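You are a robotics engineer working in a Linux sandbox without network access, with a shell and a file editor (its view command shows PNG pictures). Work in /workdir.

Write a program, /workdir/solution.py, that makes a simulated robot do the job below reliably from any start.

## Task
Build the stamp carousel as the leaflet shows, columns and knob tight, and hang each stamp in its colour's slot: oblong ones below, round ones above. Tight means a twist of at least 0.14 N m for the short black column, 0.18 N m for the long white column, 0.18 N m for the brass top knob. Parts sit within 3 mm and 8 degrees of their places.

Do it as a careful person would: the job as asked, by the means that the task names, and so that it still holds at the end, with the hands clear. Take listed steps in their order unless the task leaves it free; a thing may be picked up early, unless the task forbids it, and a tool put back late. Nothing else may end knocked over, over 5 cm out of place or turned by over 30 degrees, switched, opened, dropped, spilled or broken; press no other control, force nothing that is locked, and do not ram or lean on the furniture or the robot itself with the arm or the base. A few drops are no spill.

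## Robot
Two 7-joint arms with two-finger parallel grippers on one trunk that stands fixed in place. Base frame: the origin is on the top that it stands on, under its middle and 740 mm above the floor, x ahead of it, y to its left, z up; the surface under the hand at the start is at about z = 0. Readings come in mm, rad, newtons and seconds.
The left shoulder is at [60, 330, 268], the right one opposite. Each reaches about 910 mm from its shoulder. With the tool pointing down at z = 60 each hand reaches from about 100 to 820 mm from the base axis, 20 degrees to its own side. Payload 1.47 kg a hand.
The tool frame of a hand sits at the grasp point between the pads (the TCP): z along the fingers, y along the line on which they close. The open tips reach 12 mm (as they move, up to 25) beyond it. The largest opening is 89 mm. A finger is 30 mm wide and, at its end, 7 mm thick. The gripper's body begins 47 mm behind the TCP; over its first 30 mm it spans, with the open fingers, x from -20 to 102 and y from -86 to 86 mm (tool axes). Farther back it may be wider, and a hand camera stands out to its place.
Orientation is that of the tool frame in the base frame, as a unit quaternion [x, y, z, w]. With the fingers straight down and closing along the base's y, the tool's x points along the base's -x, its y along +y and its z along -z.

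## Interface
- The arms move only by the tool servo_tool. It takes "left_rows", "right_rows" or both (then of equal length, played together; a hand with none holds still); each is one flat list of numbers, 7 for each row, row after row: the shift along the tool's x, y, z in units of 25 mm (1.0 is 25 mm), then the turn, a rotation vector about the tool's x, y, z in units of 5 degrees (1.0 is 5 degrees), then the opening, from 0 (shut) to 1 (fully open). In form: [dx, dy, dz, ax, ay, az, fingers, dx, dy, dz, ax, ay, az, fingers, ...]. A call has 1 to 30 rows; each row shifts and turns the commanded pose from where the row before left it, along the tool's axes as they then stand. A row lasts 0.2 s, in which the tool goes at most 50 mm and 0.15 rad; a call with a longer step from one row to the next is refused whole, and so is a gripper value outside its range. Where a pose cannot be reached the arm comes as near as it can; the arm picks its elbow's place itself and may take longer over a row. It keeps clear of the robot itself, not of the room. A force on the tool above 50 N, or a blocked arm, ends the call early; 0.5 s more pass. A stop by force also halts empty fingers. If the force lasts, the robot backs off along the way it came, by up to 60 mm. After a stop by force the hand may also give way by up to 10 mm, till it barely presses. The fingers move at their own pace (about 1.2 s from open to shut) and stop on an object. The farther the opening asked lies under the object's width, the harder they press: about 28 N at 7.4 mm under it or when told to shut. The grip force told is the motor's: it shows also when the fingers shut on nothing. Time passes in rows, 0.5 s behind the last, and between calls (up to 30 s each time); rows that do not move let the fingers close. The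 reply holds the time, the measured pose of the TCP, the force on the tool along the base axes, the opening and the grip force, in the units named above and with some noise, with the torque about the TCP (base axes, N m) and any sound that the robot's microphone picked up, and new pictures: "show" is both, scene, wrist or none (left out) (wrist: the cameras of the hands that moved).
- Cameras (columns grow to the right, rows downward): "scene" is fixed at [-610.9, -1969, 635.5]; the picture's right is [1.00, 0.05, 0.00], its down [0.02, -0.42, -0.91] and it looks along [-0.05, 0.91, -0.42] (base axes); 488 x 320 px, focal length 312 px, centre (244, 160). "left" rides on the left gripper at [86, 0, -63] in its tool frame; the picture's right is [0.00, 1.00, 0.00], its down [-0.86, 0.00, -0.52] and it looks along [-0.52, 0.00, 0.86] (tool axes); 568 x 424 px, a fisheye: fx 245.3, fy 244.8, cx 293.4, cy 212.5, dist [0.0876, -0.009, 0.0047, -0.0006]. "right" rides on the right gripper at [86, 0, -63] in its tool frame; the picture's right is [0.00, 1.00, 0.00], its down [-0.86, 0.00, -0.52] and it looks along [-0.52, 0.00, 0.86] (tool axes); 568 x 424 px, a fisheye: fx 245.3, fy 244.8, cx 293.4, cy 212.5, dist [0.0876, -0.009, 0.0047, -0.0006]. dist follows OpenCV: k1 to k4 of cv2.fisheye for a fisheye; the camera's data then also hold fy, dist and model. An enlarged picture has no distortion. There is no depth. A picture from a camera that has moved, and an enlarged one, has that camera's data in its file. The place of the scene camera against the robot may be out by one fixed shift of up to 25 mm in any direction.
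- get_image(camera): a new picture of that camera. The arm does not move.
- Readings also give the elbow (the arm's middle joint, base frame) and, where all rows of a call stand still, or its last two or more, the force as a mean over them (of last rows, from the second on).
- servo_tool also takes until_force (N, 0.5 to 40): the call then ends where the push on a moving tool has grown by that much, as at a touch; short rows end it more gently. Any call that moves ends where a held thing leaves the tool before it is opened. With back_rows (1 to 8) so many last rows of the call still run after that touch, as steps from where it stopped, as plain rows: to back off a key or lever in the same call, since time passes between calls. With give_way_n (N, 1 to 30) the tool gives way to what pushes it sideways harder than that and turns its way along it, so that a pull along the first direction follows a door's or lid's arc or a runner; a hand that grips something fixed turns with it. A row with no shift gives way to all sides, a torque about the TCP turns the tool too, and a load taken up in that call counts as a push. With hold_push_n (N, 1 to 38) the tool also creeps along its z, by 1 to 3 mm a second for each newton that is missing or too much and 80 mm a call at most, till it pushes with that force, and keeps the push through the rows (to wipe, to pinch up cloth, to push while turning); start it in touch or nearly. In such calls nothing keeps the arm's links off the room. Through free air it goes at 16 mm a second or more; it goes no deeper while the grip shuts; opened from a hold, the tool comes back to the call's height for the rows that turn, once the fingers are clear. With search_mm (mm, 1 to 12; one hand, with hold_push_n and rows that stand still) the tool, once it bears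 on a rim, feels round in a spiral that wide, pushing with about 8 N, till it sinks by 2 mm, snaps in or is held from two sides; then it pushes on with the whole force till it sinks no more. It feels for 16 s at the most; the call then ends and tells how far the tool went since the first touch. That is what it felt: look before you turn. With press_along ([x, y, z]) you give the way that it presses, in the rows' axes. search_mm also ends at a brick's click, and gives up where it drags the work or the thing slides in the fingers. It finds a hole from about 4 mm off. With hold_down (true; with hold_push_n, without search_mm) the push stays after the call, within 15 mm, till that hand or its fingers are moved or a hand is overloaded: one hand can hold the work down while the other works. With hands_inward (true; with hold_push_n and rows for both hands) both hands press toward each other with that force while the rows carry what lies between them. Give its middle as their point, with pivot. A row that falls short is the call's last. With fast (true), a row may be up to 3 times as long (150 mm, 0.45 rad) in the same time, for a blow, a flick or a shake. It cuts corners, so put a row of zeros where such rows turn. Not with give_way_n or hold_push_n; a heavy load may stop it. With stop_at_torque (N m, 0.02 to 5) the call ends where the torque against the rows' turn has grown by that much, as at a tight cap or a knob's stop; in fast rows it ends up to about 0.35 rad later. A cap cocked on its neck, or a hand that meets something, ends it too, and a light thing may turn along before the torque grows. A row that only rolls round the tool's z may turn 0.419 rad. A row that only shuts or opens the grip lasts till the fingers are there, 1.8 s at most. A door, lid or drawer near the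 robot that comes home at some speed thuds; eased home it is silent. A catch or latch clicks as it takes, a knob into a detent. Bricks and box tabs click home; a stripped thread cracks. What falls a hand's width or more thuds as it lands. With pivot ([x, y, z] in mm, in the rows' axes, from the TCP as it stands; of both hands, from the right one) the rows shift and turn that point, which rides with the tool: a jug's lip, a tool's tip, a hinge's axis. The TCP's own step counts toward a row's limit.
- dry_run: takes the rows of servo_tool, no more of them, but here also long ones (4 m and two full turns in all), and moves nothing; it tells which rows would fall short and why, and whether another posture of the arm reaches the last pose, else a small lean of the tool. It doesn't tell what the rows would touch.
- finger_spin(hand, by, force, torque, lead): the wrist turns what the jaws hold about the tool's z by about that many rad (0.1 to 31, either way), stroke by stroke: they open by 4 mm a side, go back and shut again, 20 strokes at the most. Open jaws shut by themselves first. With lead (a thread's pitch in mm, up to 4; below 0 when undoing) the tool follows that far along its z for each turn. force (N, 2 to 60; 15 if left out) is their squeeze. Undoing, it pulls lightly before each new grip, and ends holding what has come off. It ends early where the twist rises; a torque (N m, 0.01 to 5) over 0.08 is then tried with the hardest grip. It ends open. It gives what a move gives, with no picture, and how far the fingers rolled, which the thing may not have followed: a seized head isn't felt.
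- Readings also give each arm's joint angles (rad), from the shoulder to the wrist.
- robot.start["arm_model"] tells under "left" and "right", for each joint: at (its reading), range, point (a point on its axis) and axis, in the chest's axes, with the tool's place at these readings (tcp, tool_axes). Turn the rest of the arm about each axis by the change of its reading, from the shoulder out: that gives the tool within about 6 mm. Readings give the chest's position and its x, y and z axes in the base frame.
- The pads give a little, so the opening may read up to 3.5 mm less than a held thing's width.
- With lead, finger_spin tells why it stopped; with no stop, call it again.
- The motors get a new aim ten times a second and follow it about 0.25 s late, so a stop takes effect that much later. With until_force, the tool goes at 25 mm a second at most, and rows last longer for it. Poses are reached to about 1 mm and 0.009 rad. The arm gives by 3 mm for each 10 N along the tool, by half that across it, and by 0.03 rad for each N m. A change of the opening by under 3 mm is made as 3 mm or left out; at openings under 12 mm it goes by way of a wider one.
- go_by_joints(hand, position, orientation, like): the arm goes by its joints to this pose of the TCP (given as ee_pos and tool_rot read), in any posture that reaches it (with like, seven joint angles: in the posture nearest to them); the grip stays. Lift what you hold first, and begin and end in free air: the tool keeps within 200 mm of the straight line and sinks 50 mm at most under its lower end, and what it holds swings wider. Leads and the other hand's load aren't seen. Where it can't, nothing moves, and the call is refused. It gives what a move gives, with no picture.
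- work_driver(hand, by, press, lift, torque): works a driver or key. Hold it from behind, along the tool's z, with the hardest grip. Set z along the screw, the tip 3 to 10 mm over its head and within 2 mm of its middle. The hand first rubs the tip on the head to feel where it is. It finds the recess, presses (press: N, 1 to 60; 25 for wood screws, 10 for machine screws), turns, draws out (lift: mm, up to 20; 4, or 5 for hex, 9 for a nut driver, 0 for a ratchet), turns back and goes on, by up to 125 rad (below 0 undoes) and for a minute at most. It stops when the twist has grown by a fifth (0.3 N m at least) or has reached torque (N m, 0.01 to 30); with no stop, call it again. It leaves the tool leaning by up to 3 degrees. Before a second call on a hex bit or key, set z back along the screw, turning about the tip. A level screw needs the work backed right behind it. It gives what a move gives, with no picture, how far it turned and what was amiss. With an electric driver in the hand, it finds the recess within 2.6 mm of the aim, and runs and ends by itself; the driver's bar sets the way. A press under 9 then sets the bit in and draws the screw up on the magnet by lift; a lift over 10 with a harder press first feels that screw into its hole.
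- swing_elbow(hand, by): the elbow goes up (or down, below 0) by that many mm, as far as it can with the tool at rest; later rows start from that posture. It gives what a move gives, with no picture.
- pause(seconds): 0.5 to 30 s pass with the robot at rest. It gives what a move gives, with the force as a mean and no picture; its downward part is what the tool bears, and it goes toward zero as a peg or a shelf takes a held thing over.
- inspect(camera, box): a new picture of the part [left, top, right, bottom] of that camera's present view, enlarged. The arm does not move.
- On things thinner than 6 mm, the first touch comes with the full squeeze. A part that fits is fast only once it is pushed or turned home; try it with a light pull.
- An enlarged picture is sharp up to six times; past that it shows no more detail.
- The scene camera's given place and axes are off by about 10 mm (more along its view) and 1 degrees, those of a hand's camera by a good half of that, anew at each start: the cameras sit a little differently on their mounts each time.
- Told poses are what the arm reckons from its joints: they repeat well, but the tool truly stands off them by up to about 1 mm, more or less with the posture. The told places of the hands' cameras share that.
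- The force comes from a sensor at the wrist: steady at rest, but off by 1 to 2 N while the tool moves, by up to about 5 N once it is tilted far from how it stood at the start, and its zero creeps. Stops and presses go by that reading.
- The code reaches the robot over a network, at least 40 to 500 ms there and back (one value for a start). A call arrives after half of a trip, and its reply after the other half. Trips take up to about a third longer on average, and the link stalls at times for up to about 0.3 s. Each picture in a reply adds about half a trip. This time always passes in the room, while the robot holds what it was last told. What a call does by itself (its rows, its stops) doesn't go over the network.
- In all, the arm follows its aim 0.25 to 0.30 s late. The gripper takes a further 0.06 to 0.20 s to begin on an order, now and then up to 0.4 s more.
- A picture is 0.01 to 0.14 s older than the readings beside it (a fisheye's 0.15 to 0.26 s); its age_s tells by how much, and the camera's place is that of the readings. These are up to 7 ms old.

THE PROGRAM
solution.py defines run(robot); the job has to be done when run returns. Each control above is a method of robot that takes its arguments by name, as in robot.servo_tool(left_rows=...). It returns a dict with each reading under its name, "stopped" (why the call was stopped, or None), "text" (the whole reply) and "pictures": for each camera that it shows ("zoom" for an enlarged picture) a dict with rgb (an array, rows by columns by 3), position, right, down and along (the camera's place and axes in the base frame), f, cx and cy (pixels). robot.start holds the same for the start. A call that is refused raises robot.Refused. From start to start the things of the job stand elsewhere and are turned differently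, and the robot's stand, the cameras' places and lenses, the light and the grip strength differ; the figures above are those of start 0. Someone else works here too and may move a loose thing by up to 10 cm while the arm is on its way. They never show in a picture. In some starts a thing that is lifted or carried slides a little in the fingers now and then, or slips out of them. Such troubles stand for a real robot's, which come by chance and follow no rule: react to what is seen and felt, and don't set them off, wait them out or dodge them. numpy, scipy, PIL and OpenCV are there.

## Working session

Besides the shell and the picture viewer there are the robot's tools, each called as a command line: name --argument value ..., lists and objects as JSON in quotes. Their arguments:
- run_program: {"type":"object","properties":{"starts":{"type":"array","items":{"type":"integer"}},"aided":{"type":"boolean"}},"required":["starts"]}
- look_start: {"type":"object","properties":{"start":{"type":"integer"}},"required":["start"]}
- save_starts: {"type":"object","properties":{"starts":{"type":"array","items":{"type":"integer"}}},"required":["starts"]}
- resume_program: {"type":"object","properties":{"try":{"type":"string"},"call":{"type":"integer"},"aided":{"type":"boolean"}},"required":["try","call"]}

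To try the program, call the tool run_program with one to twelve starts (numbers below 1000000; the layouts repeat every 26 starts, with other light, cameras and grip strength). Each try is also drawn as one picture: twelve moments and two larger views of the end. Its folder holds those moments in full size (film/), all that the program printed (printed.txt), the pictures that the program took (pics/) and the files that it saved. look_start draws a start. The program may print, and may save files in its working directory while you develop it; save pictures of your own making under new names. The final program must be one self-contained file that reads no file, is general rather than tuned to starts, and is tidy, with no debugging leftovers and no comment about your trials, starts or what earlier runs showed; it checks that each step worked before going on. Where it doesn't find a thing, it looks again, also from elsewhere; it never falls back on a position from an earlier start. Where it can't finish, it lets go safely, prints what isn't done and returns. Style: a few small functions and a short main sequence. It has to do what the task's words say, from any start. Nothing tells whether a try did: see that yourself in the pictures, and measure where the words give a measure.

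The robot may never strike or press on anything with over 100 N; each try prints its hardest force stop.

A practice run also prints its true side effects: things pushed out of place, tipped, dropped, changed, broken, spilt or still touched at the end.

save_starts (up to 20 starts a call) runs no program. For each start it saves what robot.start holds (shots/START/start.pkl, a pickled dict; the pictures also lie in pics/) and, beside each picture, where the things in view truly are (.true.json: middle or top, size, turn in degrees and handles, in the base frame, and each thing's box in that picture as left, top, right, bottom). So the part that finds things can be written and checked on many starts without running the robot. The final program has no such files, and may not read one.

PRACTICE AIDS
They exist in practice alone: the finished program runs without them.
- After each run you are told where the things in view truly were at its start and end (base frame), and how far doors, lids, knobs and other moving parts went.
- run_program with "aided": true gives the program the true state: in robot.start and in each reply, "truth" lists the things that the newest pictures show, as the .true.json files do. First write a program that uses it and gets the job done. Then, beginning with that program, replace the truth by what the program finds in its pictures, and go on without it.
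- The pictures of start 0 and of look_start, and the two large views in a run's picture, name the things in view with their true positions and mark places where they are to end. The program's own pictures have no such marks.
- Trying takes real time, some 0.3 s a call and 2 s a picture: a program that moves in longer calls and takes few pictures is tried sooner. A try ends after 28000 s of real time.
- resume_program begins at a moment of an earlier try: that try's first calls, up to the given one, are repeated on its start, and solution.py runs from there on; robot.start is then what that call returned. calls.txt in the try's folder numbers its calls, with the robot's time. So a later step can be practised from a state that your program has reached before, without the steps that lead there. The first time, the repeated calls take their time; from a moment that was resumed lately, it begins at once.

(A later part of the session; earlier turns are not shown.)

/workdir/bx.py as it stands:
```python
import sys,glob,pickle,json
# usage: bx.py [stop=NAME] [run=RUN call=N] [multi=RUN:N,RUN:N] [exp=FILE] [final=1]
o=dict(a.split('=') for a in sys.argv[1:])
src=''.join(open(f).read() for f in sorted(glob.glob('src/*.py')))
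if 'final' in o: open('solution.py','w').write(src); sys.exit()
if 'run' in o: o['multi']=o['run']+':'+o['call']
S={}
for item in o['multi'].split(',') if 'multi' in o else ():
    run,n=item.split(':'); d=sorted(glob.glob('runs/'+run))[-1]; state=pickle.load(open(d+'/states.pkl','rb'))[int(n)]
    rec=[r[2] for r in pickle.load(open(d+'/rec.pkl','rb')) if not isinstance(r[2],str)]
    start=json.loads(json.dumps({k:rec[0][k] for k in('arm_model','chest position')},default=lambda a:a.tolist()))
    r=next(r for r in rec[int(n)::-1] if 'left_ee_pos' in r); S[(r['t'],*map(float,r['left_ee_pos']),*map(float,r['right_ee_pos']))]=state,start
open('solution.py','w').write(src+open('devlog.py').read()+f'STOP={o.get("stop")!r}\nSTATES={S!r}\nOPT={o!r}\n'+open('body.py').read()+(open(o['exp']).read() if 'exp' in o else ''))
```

```bash
cd /workdir && sed -n 300,470p src/50_find.py; cat src/60_plan.py
```

```text
        views += own
    cell.base.pose, cell.middle = places[0], places[0].p
    cell.hands[1].bias = places[1].p - places[0].p
    cell.leaflet = find_leaflet(cell, views)
    search(cell, views, LIKELY)


def locate(cell, thing):
    """Looks for a lost thing: round where it was last, then round the carousel, then all over the table.
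    A doubtful find is looked at from close by."""
    near, shift, views, tried = (thing.last_seen or cell.base.pose).p, RANDOM.uniform(-0.25, 0.25), [], []
    first, second = cell.nearest_hands(near)

    def look_from(hand, stops, lowest):
        hand.other.park()
        views.extend(tour(cell, hand, stops))
        finds = [] if find_on_carousel(cell, views, thing, 0.45) else search(cell, views, lowest)
        return [pose.p for rating, other, pose in finds if other is thing and rating > 0.24 and not thing.pose
                and cell.has_room(thing, pose) and all(apart(pose.p, spot) > 30 for spot in tried)]

    for hand, stops in [(first, round_about(first, near, [max(170, near[2] + 130)] * 4)),
                        (first, round_carousel(cell)), (second, round_carousel(cell)),
                        (first, overview(first, shift)), (second, overview(second, shift))]:
        for spot in look_from(hand, stops, SURE)[:1]:
            tried.append(spot)
            closest = cell.nearest_hands(spot)[0]
            look_from(closest, round_about(closest, spot, [spot[2] + 130] * 4), LIKELY)
        if thing.pose:
            return
    if not find_on_carousel(cell, views, thing):
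        thing.sought, thing.not_at = True, []
        raise Trouble(f'the {thing.name} is nowhere to be seen')


def find_carousel(cell):
    """Rises clear of wherever the carousel may now be and measures its base or its discs; returns the views."""
    plates = cell.plates()
    part, cell.shaken = plates[-1], True
    height = max(thing.pose.p[2] + thing.kind.height for thing in cell.carousel()) + 120
    for hand in cell.hands:
        with suppress(NoWay):
            hand.slide(hand.aim + max(0, height - hand.aim.p[2]) * Z)
    hand = next(hand for hand in cell.nearest_hands(part.pose.p) if not hand.load)
    hand.other.park()
    views = tour(cell, hand, round_about(hand, part.pose.p, [height] * 4))
    screens = cell.screens(*cell.carousel())
    finds = [settle(views, part, part.pose, screens), *candidates(views, part, Pose(part.pose.p * Z), screens)]
    rating, pose = best_of(finds)
    if rating < 0.2:
        if not part.seated:
            lose(part)
        raise Trouble(f'the {part.name} is nowhere to be seen')
    cell.move_carousel(part, pose)
    for disc in plates[1:]:
        pose, quality = fit(views, disc, disc.pose, cell.screens(disc), ON_STUD, reaches=(9, 5, 3, 1.5))
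        if quality > SEEN:
            cell.move_carousel(disc, pose, whole=False)
    if all(thing.support is not part for thing in cell.carousel()) and not part.faces_right(part.pose):
        part.seated = False
    cell.shaken = False
    return views


# ---------------------------------------------------------------- checking by sight

def missing(cell, views, thing):
    """Whether the views show the spot where a thing should be, but not its colour."""
    main, screens = thing.kind.main, cell.screens(thing)
    probes = thing.pose @ main.probes
    hits = np.concatenate([view.has(view.project(probes), main.colour)[view.shows(probes, screens)] for view in views])
    return len(hits) > 15 and hits.mean() < 0.2


def lose(thing):
    thing.pose, thing.last_seen, thing.seated, thing.play = None, thing.pose, False, 0


def review(cell, view):
    """Follows up those loose things that the view shows to have been moved."""
    gone = [thing for thing in cell.loose() if apart(thing.pose.p, view.eye) < 300 and missing(cell, [view], thing)]
    for thing in gone:
        lose(thing)
    if gone:
        search(cell, [view], SURE)
    for thing in gone:
        thing.pose = thing.pose or thing.last_seen


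def check_target(cell, view, thing, limit):
    """Corrects the pose of the thing about to be taken, and calls the pick off if it is not as it was."""
    before, screens = thing.pose, cell.screens(thing)
    pose, quality = fit([view], thing, before, screens, ON_TABLE)
    if quality < SEEN and not showing([view], thing, before, screens):
        thing.pose = pose if quality > 0.2 else before
        return
    thing.pose, thing.label = pose, min(thing.label, 0.5)
    read_label([view], thing, screens)
    read_hole(view, thing)
    if quality < SEEN:
        thing.pose = before
        thing.not_at.append(before.p)
        lose(thing)
        search(cell, [view], SURE)
    if quality < SEEN or apart(thing.pose.p, before.p) > limit or thing.pose.R[:, 0] @ before.R[:, 0] < 0.95:
        raise Trouble(f'the {thing.name} is not where it was')


def check_hold(cell, view, hand):
    """Corrects the hold; that of a small thing only sideways and round its axis, unless it has plainly shifted."""
    thing, tool, before, screens = hand.load, hand.pose, hand.pose @ hand.hold, cell.screens(hand.load)
    pads, finds = tool.nudged([0, 0, fingertip(hand.width) - 11]), []
    freedom = IN_HAND * [1, 1, 1, 1, 1, abs(hand.hold.axis[2]) > 0.7]
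    for slide, swing in product((0, 6), (0, 0.13, -0.13, 0.27, -0.27, 0.4, -0.4)):
        guess = pads.nudged(slide * Z, swing * Y) @ pads.inverse() @ before
        pose, quality = fit([view], thing, guess, screens, freedom, tool.R, (2.5, 1.5, 1.5))
        unseen = Solids(thing.solids(pose)[:1]).hide(pose @ thing.kind.parts[-1].probes, view.eye).mean()
        finds.append((quality * (1 - slide / 75 - 0.3 * abs(swing)) * (1 - 0.4 * unseen), pose))
    quality, pose = best_of(finds)
    if quality > SEEN:
        hold, waist, ends = tool.inverse() @ pose, thing.kind.tips / 2 * Z, np.outer([0, thing.kind.height], Z)
        across_view = np.cross(pose @ ends - before @ ends, unit(before @ ends - view.eye))
        plain = thing.kind.is_plate or np.linalg.norm(across_view, axis=1).max() > 2.5
        turned = hand.hold @ upright([0, 0, 0], (before.inverse() @ pose).yaw)
        hand.hold = hold if plain else turned + Y * (hold @ waist - turned @ waist)


def check_carousel(cell, view, part):
    """Has the carousel measured anew if it does not seem to be where it was; the hand hides too much of it here."""
    quality = fit([view], part, part.pose, cell.screens(part), ON_STUD, reaches=(1.5,))[1]
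    cell.shaken = cell.doubted = quality < LIKELY and not cell.doubted
    if cell.shaken:
        raise Trouble(f'the {part.name} does not seem to be where it was')


def check_stamp(cell, views, stamp):
    """Notes if a stamp that was hung has since dropped out, crept along its slot or been turned."""
    if missing(cell, views, stamp):
        return lose(stamp)
    place, screens = stamp.place, cell.screens(stamp)
    finds = [fit(views, stamp, upright(place.p, place.yaw + yaw), screens, IN_SLOT, place.R)
             for yaw in ((0, 0.3, -0.3, 0.65, -0.65, 1, -1, 1.4, -1.4) if stamp.keyed else (0,))]
    pose, quality = max(finds, key=lambda find: find[1] + 0.1 * stamp.faces_right(find[0]))
    if quality > SURE:
        stamp.pose, stamp.label = upright([*pose.p[:2], place.p[2]], pose.yaw), 2
        read_label(views, stamp, screens)
        stamp.seated = (place.inverse() @ pose).p[0] < SLOT_PLAY and stamp.faces_right(stamp.pose)


def find_on_carousel(cell, views, thing, lowest=SEEN):
    """Looks for a thing that was let go at its place, and notes whether it sits right. Tells whether it is there."""
    if not (thing.last_seen and thing.support.seated) or apart(thing.last_seen.p, thing.place.p) > 40:
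        return False
    place, freedom = thing.place, IN_SLOT if thing.hangs else ON_THREAD if thing.twist else ON_STUD
    spot = [*(thing.last_seen if thing.hangs else place).p[:2], place.p[2]]
    turns = [upright(spot, thing.last_seen.yaw + bearing(way)) for way in circle(72 if thing.kind.is_plate else 1)]
    tries = {turns[0], max(turns, key=lambda pose: colour_score(views, thing, pose))}
    pose, quality = max([fit(views, thing, guess, cell.screens(thing), freedom, place.R) for guess in tries],
                        key=lambda find: find[1])
    if quality < lowest:
        return False
    if freedom is ON_STUD:
        cell.move_carousel(cell.base, cell.base.pose + (pose.p - place.p))
    off = thing.place.inverse() @ pose
    home = off.p[0] < SLOT_PLAY and (np.abs(off.p) < [4, 4, 3]).all() if thing.hangs else np.linalg.norm(off.p) < 3
    thing.seated = thing.tight and home and thing.faces_right(pose)
    thing.pose = upright(thing.place.p if thing.seated else pose.p, pose.yaw)
    return True


# ---------------------------------------------------------------- planning

ANGLES = np.radians(sorted(range(-165, 181, 15), key=abs))
EIGHTHS = np.radians([0, 45, -45, 90, -90, 135, -135])
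LEANS, TILTS = (0, 0.26, -0.26, 0.47, -0.47, 0.62, -0.62), (0, 0.2, -0.2, 0.38, -0.38)
STEEP_LEANS = 0.35, -0.35, 0.6, -0.6, 0.8, 1.0  # leaning farther the other way, the camera would meet the table
CARRY = 85  # the height at which fingers and loads pass over the things on the table
# What a grasp is asked for, in turn: the margin with which it leads on to the seat, if it has to; its leans, its own
# margin and the play beside each finger.
ANY_GRASP = [(None, LEANS[:1], 12, 9), (None, LEANS[:1], 6, 6), (None, LEANS[1:], 6, 6), (None, LEANS, 2, 4)]
DIRECT_GRASP = [(8, LEANS[:1], 12, 9), (8, LEANS[:1], 6, 6), (8, LEANS[1:], 6, 6), (2, LEANS, 6, 6)]
BEST_GRASP = [*DIRECT_GRASP, *ANY_GRASP[:3], (2, LEANS, 2, 4), ANY_GRASP[3]]
LAST_GRASP = [(None, STEEP_LEANS, 4, 6), (None, STEEP_LEANS, 1, 4)]


class Pick:
    """How a hand goes about taking a thing."""

    def __init__(self, hand, thing, tool, width, play):
        self.hand, self.thing, self.width, self.opening = hand, thing, width, round(width + 2 * play)
        self.hold = tool.inverse() @ thing.pose
        top = (placed(thing.pose, thing.kind.balls) @ [0, 0, 1, 1]).max()
        self.back = max(top + 20, CARRY) - (tool @ [0, 0, fingertip(width)])[2]
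        self.posture = None

    def tool(self, share=0.0):
        """The tool's pose at the thing as it now lies, or that share of the way back to where it hovers."""
        return (self.thing.pose @ self.hold.inverse()).nudged([0, 0, -share * self.back])


def at_tips(point, axes, width):
    """The tool's pose when its fingertips, shut on that width, are at the point."""
    return Pose(point, axes).nudged([0, 0, -fingertip(width)])


def grasps(hand, thing, leans, play):
    """Tool poses that take hold of a thing, each with the width closed on; the handiest come first."""
    axis = thing.pose.axis[2]
    wish = thing.pose.yaw if thing.kind.labels else bearing(thing.pose.p - hand.arm.shoulder)
    if leans is STEEP_LEANS:
        return grasps_at_bay(thing, play)
    if abs(axis) < 0.9:
        return grasps_lying(thing, leans, play)
    return grasps_standing(thing, leans, wish) if axis > 0 else grasps_upturned(thing, wish)


def grasps_standing(thing, leans, wish):
    kind = thing.kind
    for shallow, lean, angle in product((1, 0) if thing.hangs and not thing.mounted else (1,), leans, ANGLES):
        aside = shallow * 14 * np.sin(lean)  # brings the thing toward the fingers' lower corners
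        point = thing.pose @ [0, 0, kind.tips + shallow * (15 - abs(aside)) * abs(np.sin(lean))]
        yield at_tips(point, down(wish + angle) @ turn(Y, lean), kind.width).nudged(aside * X), kind.width


def grasps_upturned(knob, wish):
    """By its neck from the side, to be handed over; else from above, to be put elsewhere."""
    neck = 2 * knob.kind.parts[0].half[0]
    for yaw in wish + ANGLES:
        axes = down(yaw) @ turn(Y, 1.05)
        yield at_tips(knob.pose @ (9 * Z) + 4 * heading(yaw) + 15 * axes[:, 0], axes, neck), neck
    for yaw in wish + ANGLES:
        yield at_tips(knob.pose @ (22 * Z), down(yaw), knob.kind.width), knob.kind.width


def grasps_lying(thing, leans, play):
    kind, pose = thing.kind, thing.pose
    floor = kind.lowest(pose) + 2.5 if kind.lowest(pose) > 5 else 0  # the fingertips keep farther off the carousel
    for lean, tilt, way, at in product(leans, TILTS[:1 if kind.labels else None], (-1, 1), kind.sides):
        axes, middle = down(bearing(way * pose.axis)) @ turn(X, tilt) @ turn(Y, lean), pose @ [0, 0, at]
        width = np.ptp(kind.parts[0].corners @ pose.R.T @ axes[:, 1])
        depth = middle[2] - floor - 1.5 - (width / 2 + play + 7) * abs(np.sin(tilt)) - 15 * abs(np.sin(lean))
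        if depth > 2:
            yield at_tips(middle - depth * axes[:, 2] / axes[2, 2], axes, width), width


def grasps_at_bay(thing, play):
    """For a thing under the carousel that is only to be put elsewhere: by its foot, by its head or end to end."""
    kind, pose = thing.kind, thing.pose
    floor, whole = max(kind.lowest(pose), 0) + 2, np.vstack([part.corners for part in kind.parts])
    across = bearing(pose.R[:, 0] if abs(pose.axis[2]) > 0.9 else pose.axis)
    for lean, angle, corners in product(STEEP_LEANS, ANGLES, (kind.parts[0].corners, kind.main.corners, whole)):
        axes = down(across + angle) @ turn(Y, lean)
        points = pose @ corners @ axes
        middle, width = axes @ (points.min(0) + points.max(0)) / 2, np.ptp(points[:, 1])
        square = abs(wrap(angle, np.pi / 2)) < 0.1 or pose.axis[2] > 0.9 and not kind.labels
        if square and (corners is whole) == (abs(pose.axis @ axes[:, 1]) > 0.7) and width + 2 * play < FULL_OPENING:
            tip = middle + 6 * axes[:, 2]
            rise = max(0, floor + 15 * abs(np.sin(lean)) - tip[2]) / abs(np.sin(lean))
            if rise < 14:
                yield at_tips(tip + rise * np.sign(axes[2, 0]) * axes[:, 0], axes, width), width


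def can_be_offered(thing, hold):
    """Whether the load is held from the side, with its top away from the camera and free for the other hand."""
    gripped_at = (hold.inverse() @ [0, 0, fingertip(thing.kind.width) - 11])[2]
    return hold.axis[0] < -0.8 and hold.axis[2] > -0.12 and gripped_at < thing.kind.tips - 11


def leads_to_seat(cell, pick, margin):
    """Whether a thing that is picked up so can be seated without being put down again."""
    thing, hold = pick.thing, pick.hold
    case = pick.hand, thing, margin, held_well(thing, hold), *np.rint(20 * hold.R[:, 0 if thing.keyed else 2:]).flat
    if case not in cell.verdicts:
        cell.verdicts[case] = plan_seat(cell, pick.hand, thing, hold, [margin])
    return cell.verdicts[case] or can_be_offered(thing, hold)


def plan_pick(cell, thing, demands, extra=()):
    solids = Solids(cell.fixed(thing, thing.mounted and thing.support) + list(extra))
    for (onward, leans, margin, play), hand in product(demands, cell.nearest_hands(thing.pose.p)):
        for tool, width in grasps(hand, thing, leans, play + thing.play):
            pick = Pick(hand, thing, tool, width, play + thing.play)
            if not onward or leads_to_seat(cell, pick, onward):
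                way = [pick.tool(1), pick.tool(0.5), tool, *(tool + shift for shift in way_out(cell, thing))]
                pick.posture = hand.reach(way, solids, hand_balls(pick.opening), margin)
                if pick.posture is not None:
                    return pick
    return None


def crowds(cell, thing):
    """Whether a thing stands where the stamps go in, or could not be taken once the carousel is built."""
    distance, base = apart(thing.pose.p, cell.base.pose.p), cell.base.pose
    if thing.mounted or distance > 220:
        return False
    if thing.pose.axis[2] > 0.9 and distance < max(140, 110 + thing.kind.radius):
        return True
    return not plan_pick(cell, thing, ANY_GRASP[1:3], [(base + 78 * Z, (97, 36)), (base + 168 * Z, (68, 55))])


def choose_pick(cell, thing):
    """The pick of that thing, or of one that has to be put aside first."""
    others = sorted([other for other in cell.loose() if other is not thing and not other.mounted],
                    key=lambda other: apart(other.pose.p, thing.pose.p))
    crowding = [other for other in others if thing is not cell.things[1] and crowds(cell, other)]
    hemming = [other for other in others if apart(other.pose.p, thing.pose.p) < 130 + other.kind.radius]
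    at_bay = bool(not thing.mounted and len(cell.plates()) > 1 and apart(thing.pose.p, cell.base.pose.p) < 170)
    for choice in [*crowding, thing, *hemming]:
        pick = plan_pick(cell, choice, BEST_GRASP + LAST_GRASP * at_bay if choice is thing else ANY_GRASP)
        if pick:
            if choice in hemming and choice not in crowding:
                cell.kept_clear.append((Pose(thing.pose.p), (130, 50)))
            return pick
    lose(thing)
    raise Trouble(f'no hand gets at the {thing.name}')


def tool_for(spot, rest, hold, yaw):
    """The tool's pose, facing that way, for its load to rest so at the spot."""
    tool = rest @ hold.inverse()
    return upright(spot, yaw - tool.yaw) @ tool


def seating_tool(thing, hold, yaw):
    return thing.place @ hold.inverse() if thing.keyed else tool_for(thing.place.p, Pose(), hold, yaw)


def way_in(thing):
    """The shifts from its place by which a thing comes to it, the farthest first."""
    out = thing.place.R[:, 0]
    mouth = (26 + thing.kind.parts[0].half[0]) * out + 14 * Z
    return [mouth + 31 * Z, mouth, 14 * Z] if thing.hangs else [50 * Z]


def way_out(cell, thing):
    """The shifts by which a thing is lifted clear: off its seat, out from under a disc, or just straight up."""
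    if thing.mounted:
        return way_in(thing)[::-1]
    balls, axis = placed(thing.pose, thing.kind.balls), cell.base.pose.p
    cover = max([plate.kind.radius for plate in cell.plates() if plate.pose.p[2] > balls[:, 2].max()], default=-np.inf)
    under = cover + 6 - (cdist(balls[:, :2], [axis[:2]])[:, 0] - balls[:, 3]).min()
    out = max(under, 0) * heading(bearing(balls[:, :3].mean(0) - axis))
    return [4 * Z, 4 * Z + out, CARRY * Z + out] if under > 0 else [CARRY * Z]


def held_well(thing, hold):
    """Whether a part to be screwed on is held along its axis, and any other part well above what it will rest on."""
    if thing.twist:
        return -hold.axis[2] > np.cos(0.08)
    corners = hold.inverse() @ [(x, 0, fingertip(thing.kind.width)) for x in (-15, 15)]
    return -hold.axis[2] > 0.75 and corners[:, 2].min() > thing.kind.tips - 2.5


def plan_seat(cell, hand, thing, hold, margins=(8, 1)):
    """The posture and pose from which a hand can seat a thing that it holds so, or None."""
    if not held_well(thing, hold):
        return None
    wish = thing.place.yaw if thing.hangs else bearing(thing.place.p - hand.arm.shoulder)
    solids, end = cell.solids(thing, thing.support), hand_balls(thing.kind.width + 9)
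    for margin, angle in product(margins, ANGLES[:1 if thing.keyed else None]):
        tool = seating_tool(thing, hold, wish + angle)
        way = [tool + shift for shift in way_in(thing)] + [tool]
        if thing.twist:
            way += [tool.nudged([0, 0, 0], [0, 0, roll]) for roll in (1, 2, 1, 0, -1, -2)]
        posture = hand.reach(way, solids, end, margin)
        if posture is not None:
            return posture, way[0]
    return None


def plan_set_right(cell, stamp):
    """How to take a stamp that hangs askew or short of its slot's end, and how far it can then be turned; or None."""
    place, off, solids = stamp.place, stamp.place.inverse() @ stamp.pose, cell.solids(stamp, stamp.support)
    if not stamp.hangs or (np.abs(off.p) > [12, 3, 2]).any():
        return None
    spins = -off.yaw * np.array([1, 0.5, 0.25]) if stamp.keyed else [0]
    for spin, margin, hand in product(spins, (6, 2), cell.nearest_hands(place.p)):
        for tool, width in grasps(hand, stamp, LEANS, 5):
            pick = Pick(hand, stamp, tool + (1.5 - off.p[2]) * Z, width, 5)
            turns = [turned_about(pick.tool(), stamp.pose.p, share * spin) for share in (0, 0.5, 1)]
            way = [pick.tool(1), *turns, turns[-1] - off.p[0] * place.R[:, 0]]
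            pick.posture = hand.reach(way, solids, hand_balls(pick.opening), margin)
            if pick.posture is not None:
                return pick, spin
    return None


def plan_handover(cell, giver):
    """Where a hand offers its load, low and over a clear spot, and the postures of both arms for it; or None."""
    if not can_be_offered(giver.load, giver.hold):
        return None
    tilt = np.pi / 4 + np.arcsin(giver.hold.axis[2]) / 2  # the same for both hands
    solids, axes = cell.solids(), down(giver.side * np.pi / 2) @ turn(Y, -tilt)
    spots = np.array(list(product((250, 330, 410), range(-200, 201, 50), (170, 230, 300))))
    costs = [spot[2] + abs(spot[1]) / 4 - min(200, apart(spot, cell.base.pose.p)) for spot in spots]
    for spot in spots[np.argsort(costs)]:
        offer = Pose(spot, axes)
        first = giver.reach([offer, offer.nudged([0, 0, -60])], solids, giver.end_balls(), 25)
        if first is not None:
            tool = taking_tool(giver.load, offer @ giver.hold)
            rival = giver.berth(first, hand_balls(26)) - [0, 0, 0, 23]
            second = giver.other.reach([tool.nudged([0, 0, -75]), tool], solids, hand_balls(46), 25, rival)
            if second is not None:
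                return offer, first, second
    return None


def taking_tool(thing, pose):
    return at_tips(pose @ [0, 0, thing.kind.tips], frame(-pose.axis, X), thing.kind.width)


def free_spots(cell, hand, radius, enough):
    """Spots on the table, at least 40 mm apart; roomy ones that both arms reach come first."""
    spots = cell.middle + np.mgrid[-175:176:25, -500:501:25, 0:1].reshape(3, -1).T
    taken = Solids(cell.fixed()[1:] + cell.kept_clear + [(cell.base.pose, (135, 50))])
    room = taken.gap(np.c_[spots + 8 * Z, np.full(len(spots), radius)])
    reaches = cdist(spots[:, :2], [other.arm.shoulder[:2] for other in cell.hands])
    costs = (4 * (np.abs(reaches - 445) - 175).clip(0).sum(1) - 6 * room.clip(None, enough)
             + np.linalg.norm(spots - hand.pose.p, axis=1) / 4 + RANDOM.uniform(0, 40, len(spots)))
    while room.max() > 8:
        spot = spots[np.argmin(np.where(room > 8, costs, np.inf))]
        room[np.linalg.norm(spots - spot, axis=1) < 40] = 0
        yield spot


def ways_down(cell, hand):
    """Postures above, and the tool's poses at, spots where a hand can put its load down standing or as it lay."""
    kind, standing = hand.load.kind, hand.hold.axis[2] < -0.75
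    lay = hand.load.last_seen
    rest = Pose() if standing else lay - [*(lay @ [0, 0, kind.height / 2])[:2], kind.lowest(lay)]
    solids, end = cell.solids(), np.vstack([hand_balls(round(hand.width + 14)), hand.end_balls()])
    for spot in free_spots(cell, hand, *((kind.radius, 50) if standing else (kind.height / 2, 100))):
        for angle in EIGHTHS:
            tool = tool_for(spot, rest, hand.hold, bearing(spot - hand.arm.shoulder) + angle)
            posture = hand.reach([tool + CARRY * Z, tool + CARRY / 2 * Z, tool + 2 * Z], solids, end, 8)
            if posture is not None:
                yield posture, tool
                if standing:
                    break


def plan_set_down(cell, hand):
    """A way to put the load down, if possible so that it can be taken straight to its seat from there."""
    thing, ways = hand.load, list(islice(ways_down(cell, hand), 40))
    for posture, tool in ways if thing.support.seated else ():
        thing.pose = tool @ hand.hold
        pick, thing.pose = plan_pick(cell, thing, DIRECT_GRASP[1:]), None
        if pick:
            return posture, tool
    if not ways:
        raise Trouble(f'there is no room to put the {thing.name} down')
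    return ways[0]
```

```bash
cd /workdir && cat src/70_steps.py src/80_main.py
```

```text
# ---------------------------------------------------------------- the steps of the job

PITCH = 1.25
GIVEN_UP = 9  # as a count of misfits: the load is to be let go wherever it next touches down
COLUMN_TORQUE, KNOB_TORQUE = 0.35, 0.25  # the columns get more, so that they do not turn on when the knob is tightened


def make_room(cell):
    """Draws the base a little away from an arm's foot if it stands too close to that for every slot to be reached."""
    base, solids = cell.base, Solids(cell.fixed(cell.base)[1:])
    away = base.pose.p - cell.nearest_hands(base.pose.p)[0].arm.shoulder
    if np.hypot(*away[:2]) > 230 or not (pick := plan_pick(cell, base, ANY_GRASP[:2])):
        return
    shift = max((36 * heading(bearing(away) + angle) for angle in ANGLES[:7]),
                key=lambda shift: min(10, solids.gap(placed(base.pose + shift, BASE.balls)).min()))
    hand, cell.shaken = pick.hand, True
    go_to(pick)
    reach_for(pick)
    hand.grip(0)
    hand.slide(hand.aim + shift, speed=20, until_force=25)
    cell.move_carousel(base, base.pose + (hand.pose.p - pick.tool().p) * [1, 1, 0])
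    hand.grip(pick.opening)
    hand.withdraw(CARRY)


def go_to(pick):
    pick.hand.other.park()
    pick.hand.grip(pick.opening)
    pick.hand.travel(pick.posture, pick.tool(1))


def reach_for(pick):
    pick.hand.slide(pick.tool(1))
    if pick.hand.slide(pick.tool(), until_force=3):
        pick.thing.play += 4
        if pick.thing.play > 8:
            lose(pick.thing)
        raise Trouble(f'the fingers touched something on their way to the {pick.thing.name}')


def approach(cell, pick):
    """Brings the open fingers round a thing, checking from above and from close by that it is where it was."""
    hand, thing = pick.hand, pick.thing
    go_to(pick)
    view = hand.look()
    check_target(cell, view, thing, 8)
    review(cell, view)
    reach_for(pick)
    check_target(cell, hand.look(), thing, 4)
    if apart(pick.tool().p, hand.pose.p) > 1.2:
        hand.slide(hand.aim + (pick.tool().p - hand.pose.p) * [1, 1, 0])


def take(cell, pick):
    """Takes hold of a thing and, unless it is on its thread, lifts it clear."""
    hand, thing = pick.hand, pick.thing
    approach(cell, pick)
    mounted, way = thing.mounted, way_out(cell, thing)
    hand.close_on(thing, thing.pose, pick.width)
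    if mounted and thing.twist:
        tighten(cell, hand)
        return check_seat(cell, hand, thing)
    tool = hand.aim
    for shift in way:
        hand.slide(tool + shift, speed=40 if len(way) > 1 else 120)


def hand_over(cell, giver, offer, first, second):
    """Passes a thing that was picked up lying to the other hand, which takes it along its axis."""
    taker, thing = giver.other, giver.load
    giver.misfits += 1
    taker.park()
    giver.travel(first, offer)
    check_hold(cell, giver.look(), giver)
    pose = giver.pose @ giver.hold
    tool = taking_tool(thing, pose)
    taker.grip(thing.kind.width + 20)
    taker.travel(second, tool.nudged([0, 0, -75]))
    if taker.slide(tool, until_force=4):
        raise Trouble(f'the fingers touched something on their way to the {thing.name}')
    giver.feel()
    taker.close_on(thing, pose, thing.kind.width, excess=9)  # if it is askew, it squares up once the giver lets go
    giver.load = None
    giver.grip(giver.width + 22)
    giver.withdraw(60)
    giver.park()


def set_down(cell, hand):
    thing = hand.load
    hand.other.park()
    posture, tool = plan_set_down(cell, hand)
    hand.travel(posture, tool + CARRY * Z)
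    view, rest = hand.look(), tool @ hand.hold
    check_hold(cell, view, hand)
    review(cell, view)
    if (tool @ hand.hold).axis @ rest.axis < 0.97:
        raise Trouble(f'the {thing.name} has swung round in the fingers')
    if not hand.slide(tool + 22 * Z, until_force=3):
        hand.slide(tool - 6 * Z, speed=10, until_force=3)
    early = (hand.pose @ hand.hold).p[2] > rest.p[2] + 9
    if early and hand.misfits < GIVEN_UP:
        hand.misfits = GIVEN_UP
        cell.kept_clear.append((Pose(rest.p), (60, 50)))
        raise Trouble(f'something is in the way of the {thing.name}')
    hand.give_up_load()
    thing.pose = None if early else rest
    hand.grip(hand.width + 14)
    hand.withdraw(CARRY)


def seat(cell, hand, posture, above):
    """Brings the load to its place on the carousel and fits it there."""
    thing = hand.load
    hand.other.park()
    hand.travel(posture, above)
    view = hand.look()
    check_hold(cell, view, hand)
    if thing.hangs or thing.twist:
        check_carousel(cell, view, thing.support)
    posture, above = plan_seat(cell, hand, thing, hand.hold) or (None, None)
    if above and alike(above, hand.pose) and np.abs(posture - hand.q)[:4].max() < 0.4:
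        hand.slide(above)
        (hang if thing.hangs else screw_on if thing.twist else slip_on)(cell, hand, above - way_in(thing)[0])
        check_seat(cell, hand, thing)


def misfit(cell, hand):
    cell.shaken, hand.misfits = True, hand.misfits + 1
    return Trouble(f'the {hand.load.name} does not go into its place')


def feel_for_stud(hand):
    hand.rows([STILL] * 3, hold_push_n=10, search_mm=5, press_along=(hand.pose.R.T @ -Z).tolist())


def slip_on(cell, hand, tool):
    """Lowers a disc over the stud of its column, which has a thin tip and then a shoulder, and turns it true."""
    disc, touched = hand.load, hand.slide(tool - 5 * Z, speed=15, until_force=2.5)
    for _ in range(3):
        if hand.pose.p[2] > tool.p[2] + 4:
            feel_for_stud(hand)
    if not touched or hand.pose.p[2] > tool.p[2] + 10:
        hand.slide(hand.aim + 40 * Z, speed=40)
        raise misfit(cell, hand)
    hand.ease()
    hand.give_up_load()
    if find_on_carousel(cell, [hand.look()], disc):
        spin = np.clip(wrap(disc.place.yaw - disc.pose.yaw), -0.25, 0.25)
        hand.slide(turned_about(hand.pose, disc.place.p, spin))
        disc.pose = disc.last_seen = upright(disc.pose.p, disc.pose.yaw + spin)
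    hand.grip(hand.width + 14)


def screw_on(cell, hand, tool):
    """Lowers a part onto its stud and gives it a first turn; a light pull tells whether the thread has taken."""
    hand.slide(tool + 14 * Z, until_force=3)
    for retry in (False, True, True):
        if not hand.slide(hand.aim - 15 * Z, speed=8, until_force=3):
            break
        if retry:
            feel_for_stud(hand)
        hand.slide(hand.aim.nudged([0, 0, 0.2], 0.6 * Z))
        if retry:
            hand.ease()
        height = hand.pose.p[2]
        if hand.slide(hand.aim + 8 * Z, speed=5, until_force=3) and hand.pose.p[2] < height + 3:
            return tighten(cell, hand)
    raise misfit(cell, hand)


def tighten(cell, hand):
    """Spins the part home, and then tries it with the full grip for the twist that it holds."""
    thing = hand.load
    torque = KNOB_TORQUE if thing.kind is KNOB else COLUMN_TORQUE
    hand.give_up_load()
    for _ in range(5):
        reply = cell.call('finger_spin', hand=hand.name, by=31, force=15, torque=torque, lead=PITCH)
        hand.aim, hand.opening = hand.pose, hand.width
        if reply and reply['stopped'] and holds_twist(hand, thing.twist + 0.04):
            thing.tight = True
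            return
    raise Trouble(f'the {thing.name} does not get tight')


def holds_twist(hand, twist):
    """Grips the part and turns it on by a few small steps; tells whether it resists with that twist."""
    if hand.q[6] > 2.5:
        hand.slide(hand.aim.nudged([0, 0, 0], -0.5 * Z))
    opening, idle = hand.opening, hand.read('ft_torque')[2]
    hand.grip(0)
    for _ in range(8):
        hand.rows([(np.zeros(3), 0.035 * Z), STILL, STILL])
        if held := hand.read('ft_torque')[2] - idle >= twist:
            break
    hand.grip(opening)
    return held


def hang(cell, hand, tool):
    """Slides a stamp's neck in to the end of its slot, and lowers its head onto the disc."""
    (out, side, _), (above, mouth, inside) = hand.load.place.R.T, way_in(hand.load)
    for aside in np.outer([0, 2.5, -2.5], side):
        if hand.slide(tool + aside + mouth, until_force=3):
            raise misfit(cell, hand)
        if not hand.slide(tool + aside + inside + 5 * out, speed=12, until_force=4):
            hand.slide(tool + aside + inside - 4 * out, speed=6, until_force=2.5)
        if (hand.pose.p - tool.p) @ out < 6:
            break
        hand.slide(tool + aside + mouth, speed=40)
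    else:
        hand.slide(tool + above)
        raise misfit(cell, hand)
    rest = hand.pose - inside + 0.7 * out
    if not hand.slide(rest + 4 * Z, until_force=6):
        hand.slide(rest - 2 * Z, speed=8, until_force=2.5)
    hand.give_up_load()
    hand.grip(31)


def set_right(cell, pick, spin):
    """Takes a hanging stamp by its head, turns it true and slides it to the end of its slot."""
    hand, stamp, out = pick.hand, pick.thing, pick.thing.place.R[:, 0]
    approach(cell, pick)
    neck, short = stamp.pose.p + out, max(0, (stamp.pose.p - stamp.place.p) @ out)
    hand.close_on(stamp, stamp.pose, pick.width)
    tool = hand.pose + out + Z
    if not any(hand.slide(turned_about(tool, neck, spin * k / 4), speed=10, until_force=6) for k in range(5)):
        hand.slide(hand.aim - (short + 4) * out, speed=6, until_force=2.5)
    hand.slide(hand.pose + 0.7 * out - Z)
    hand.give_up_load()
    hand.grip(pick.opening)
    check_seat(cell, hand, stamp)


def check_seat(cell, hand, thing):
    """Looks at a thing that was just let go at its place, and draws the hand back."""
    view = hand.look()
    hand.withdraw(thing.kind.height - thing.kind.tips + 30)
    if not find_on_carousel(cell, [view], thing) or not thing.seated:
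        cell.shaken = True
        if not thing.kind.is_plate:
            lose(thing)
        raise Trouble(f'the {thing.name} does not seem to sit right')
    if not thing.hangs:
        find_carousel(cell)
        cell.wound = cell.plates()[-1].pose.yaw


def check_all(cell):
    """Looks the finished carousel over for stamps that have left their places and for threads that were turned back."""
    views = find_carousel(cell)
    for hand in cell.hands:
        hand.other.park()
        views += tour(cell, hand, round_carousel(cell))
    for thing in cell.things:
        if thing.hangs:
            check_stamp(cell, views, thing)
        elif thing.kind is KNOB and wrap(thing.support.pose.yaw - cell.wound) > np.radians(4):
            thing.seated = thing.tight = False


# ---------------------------------------------------------------- the job

def advance(cell, thing):
    """Takes the next step toward having that thing seated."""
    hand, lost = cell.carrier(), [other for other in cell.lost() if other is thing or not other.sought]
    if cell.shaken:
        find_carousel(cell)
    elif not thing.support.seated:
        advance(cell, thing.support)
    elif not hand and lost:
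        locate(cell, lost[0])
    elif not hand and thing.kind.labels and thing.label < 0.8:
        find_label(cell, thing)
    elif not hand and (plan := plan_set_right(cell, thing)):
        set_right(cell, *plan)
    elif not hand:
        take(cell, choose_pick(cell, thing))
    elif hand.load is thing and hand.misfits < 2 and (plan := plan_seat(cell, hand, thing, hand.hold)):
        seat(cell, hand, *plan)
    elif hand.load is thing and hand.misfits < 2 and (plan := plan_handover(cell, hand)):
        hand_over(cell, hand, *plan)
    else:
        set_down(cell, hand)


def back_off(cell):
    """Draws the hands back from whatever went wrong, the empty one first."""
    for hand in sorted(cell.hands, key=lambda hand: bool(hand.load)):
        if hand.rest is not None and hand.pose.p[2] < 340:
            with suppress(Trouble):
                if not hand.load and hand.opening == 0:
                    hand.grip(hand.width + 14)
                hand.withdraw(40)


def attempt(cell, step, *arguments):
    """Runs a step; tells whether it went without trouble."""
    try:
        step(cell, *arguments)
    except Trouble as trouble:
        print(f'Trying again: {trouble}.')
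        back_off(cell)
        return False
    return True


def see_to(cell, thing):
    """Works on a thing till it is seated or too much has gone wrong; tells whether it is seated."""
    steps = troubles = 0
    cell.kept_clear.clear()
    for hand in cell.hands:
        hand.barred.clear()
    while not thing.seated and steps < 40 and troubles < 15:
        steps, troubles = steps + 1, troubles + (not attempt(cell, advance, thing))
    return thing.seated


def follow_leaflet(cell):
    """Goes through the leaflet's steps as far as it can; what fails within a step is taken up again at its end."""
    for _, things in groupby(cell.things, key=lambda thing: thing.hangs or thing.name):
        failed = [thing for thing in things if not see_to(cell, thing)]
        if not all(see_to(cell, thing) for thing in failed):
            return False
    return True


def build(cell):
    """Works till a last look finds everything in its place, or something cannot be seated."""
    for _ in range(3):
        if not follow_leaflet(cell) or attempt(cell, check_all) and all(thing.seated for thing in cell.things):
            return


def leave(cell):
    if cell.carrier():
        set_down(cell, cell.carrier())
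    for hand in cell.hands:
        hand.park()


def run(robot):
    cell = Cell(robot)
    if any(attempt(cell, survey) for _ in range(3)):
        attempt(cell, make_room)
        build(cell)
        any(attempt(cell, leave) for _ in range(3))
    left = [thing.name for thing in cell.things if not thing.seated or thing.askew]
    print('Not done: ' + ', '.join(left) if left else 'The carousel is built and all stamps hang in their slots.')
```

```bash
cd /workdir && awk 'length>120' src/*.py; python3 bx.py final=1 && python3 -c "import solution" && wc solution.py && cp -r src src_070 && cp solution.py final_070.py
```

```text
  2140  13357 104280 solution.py
```

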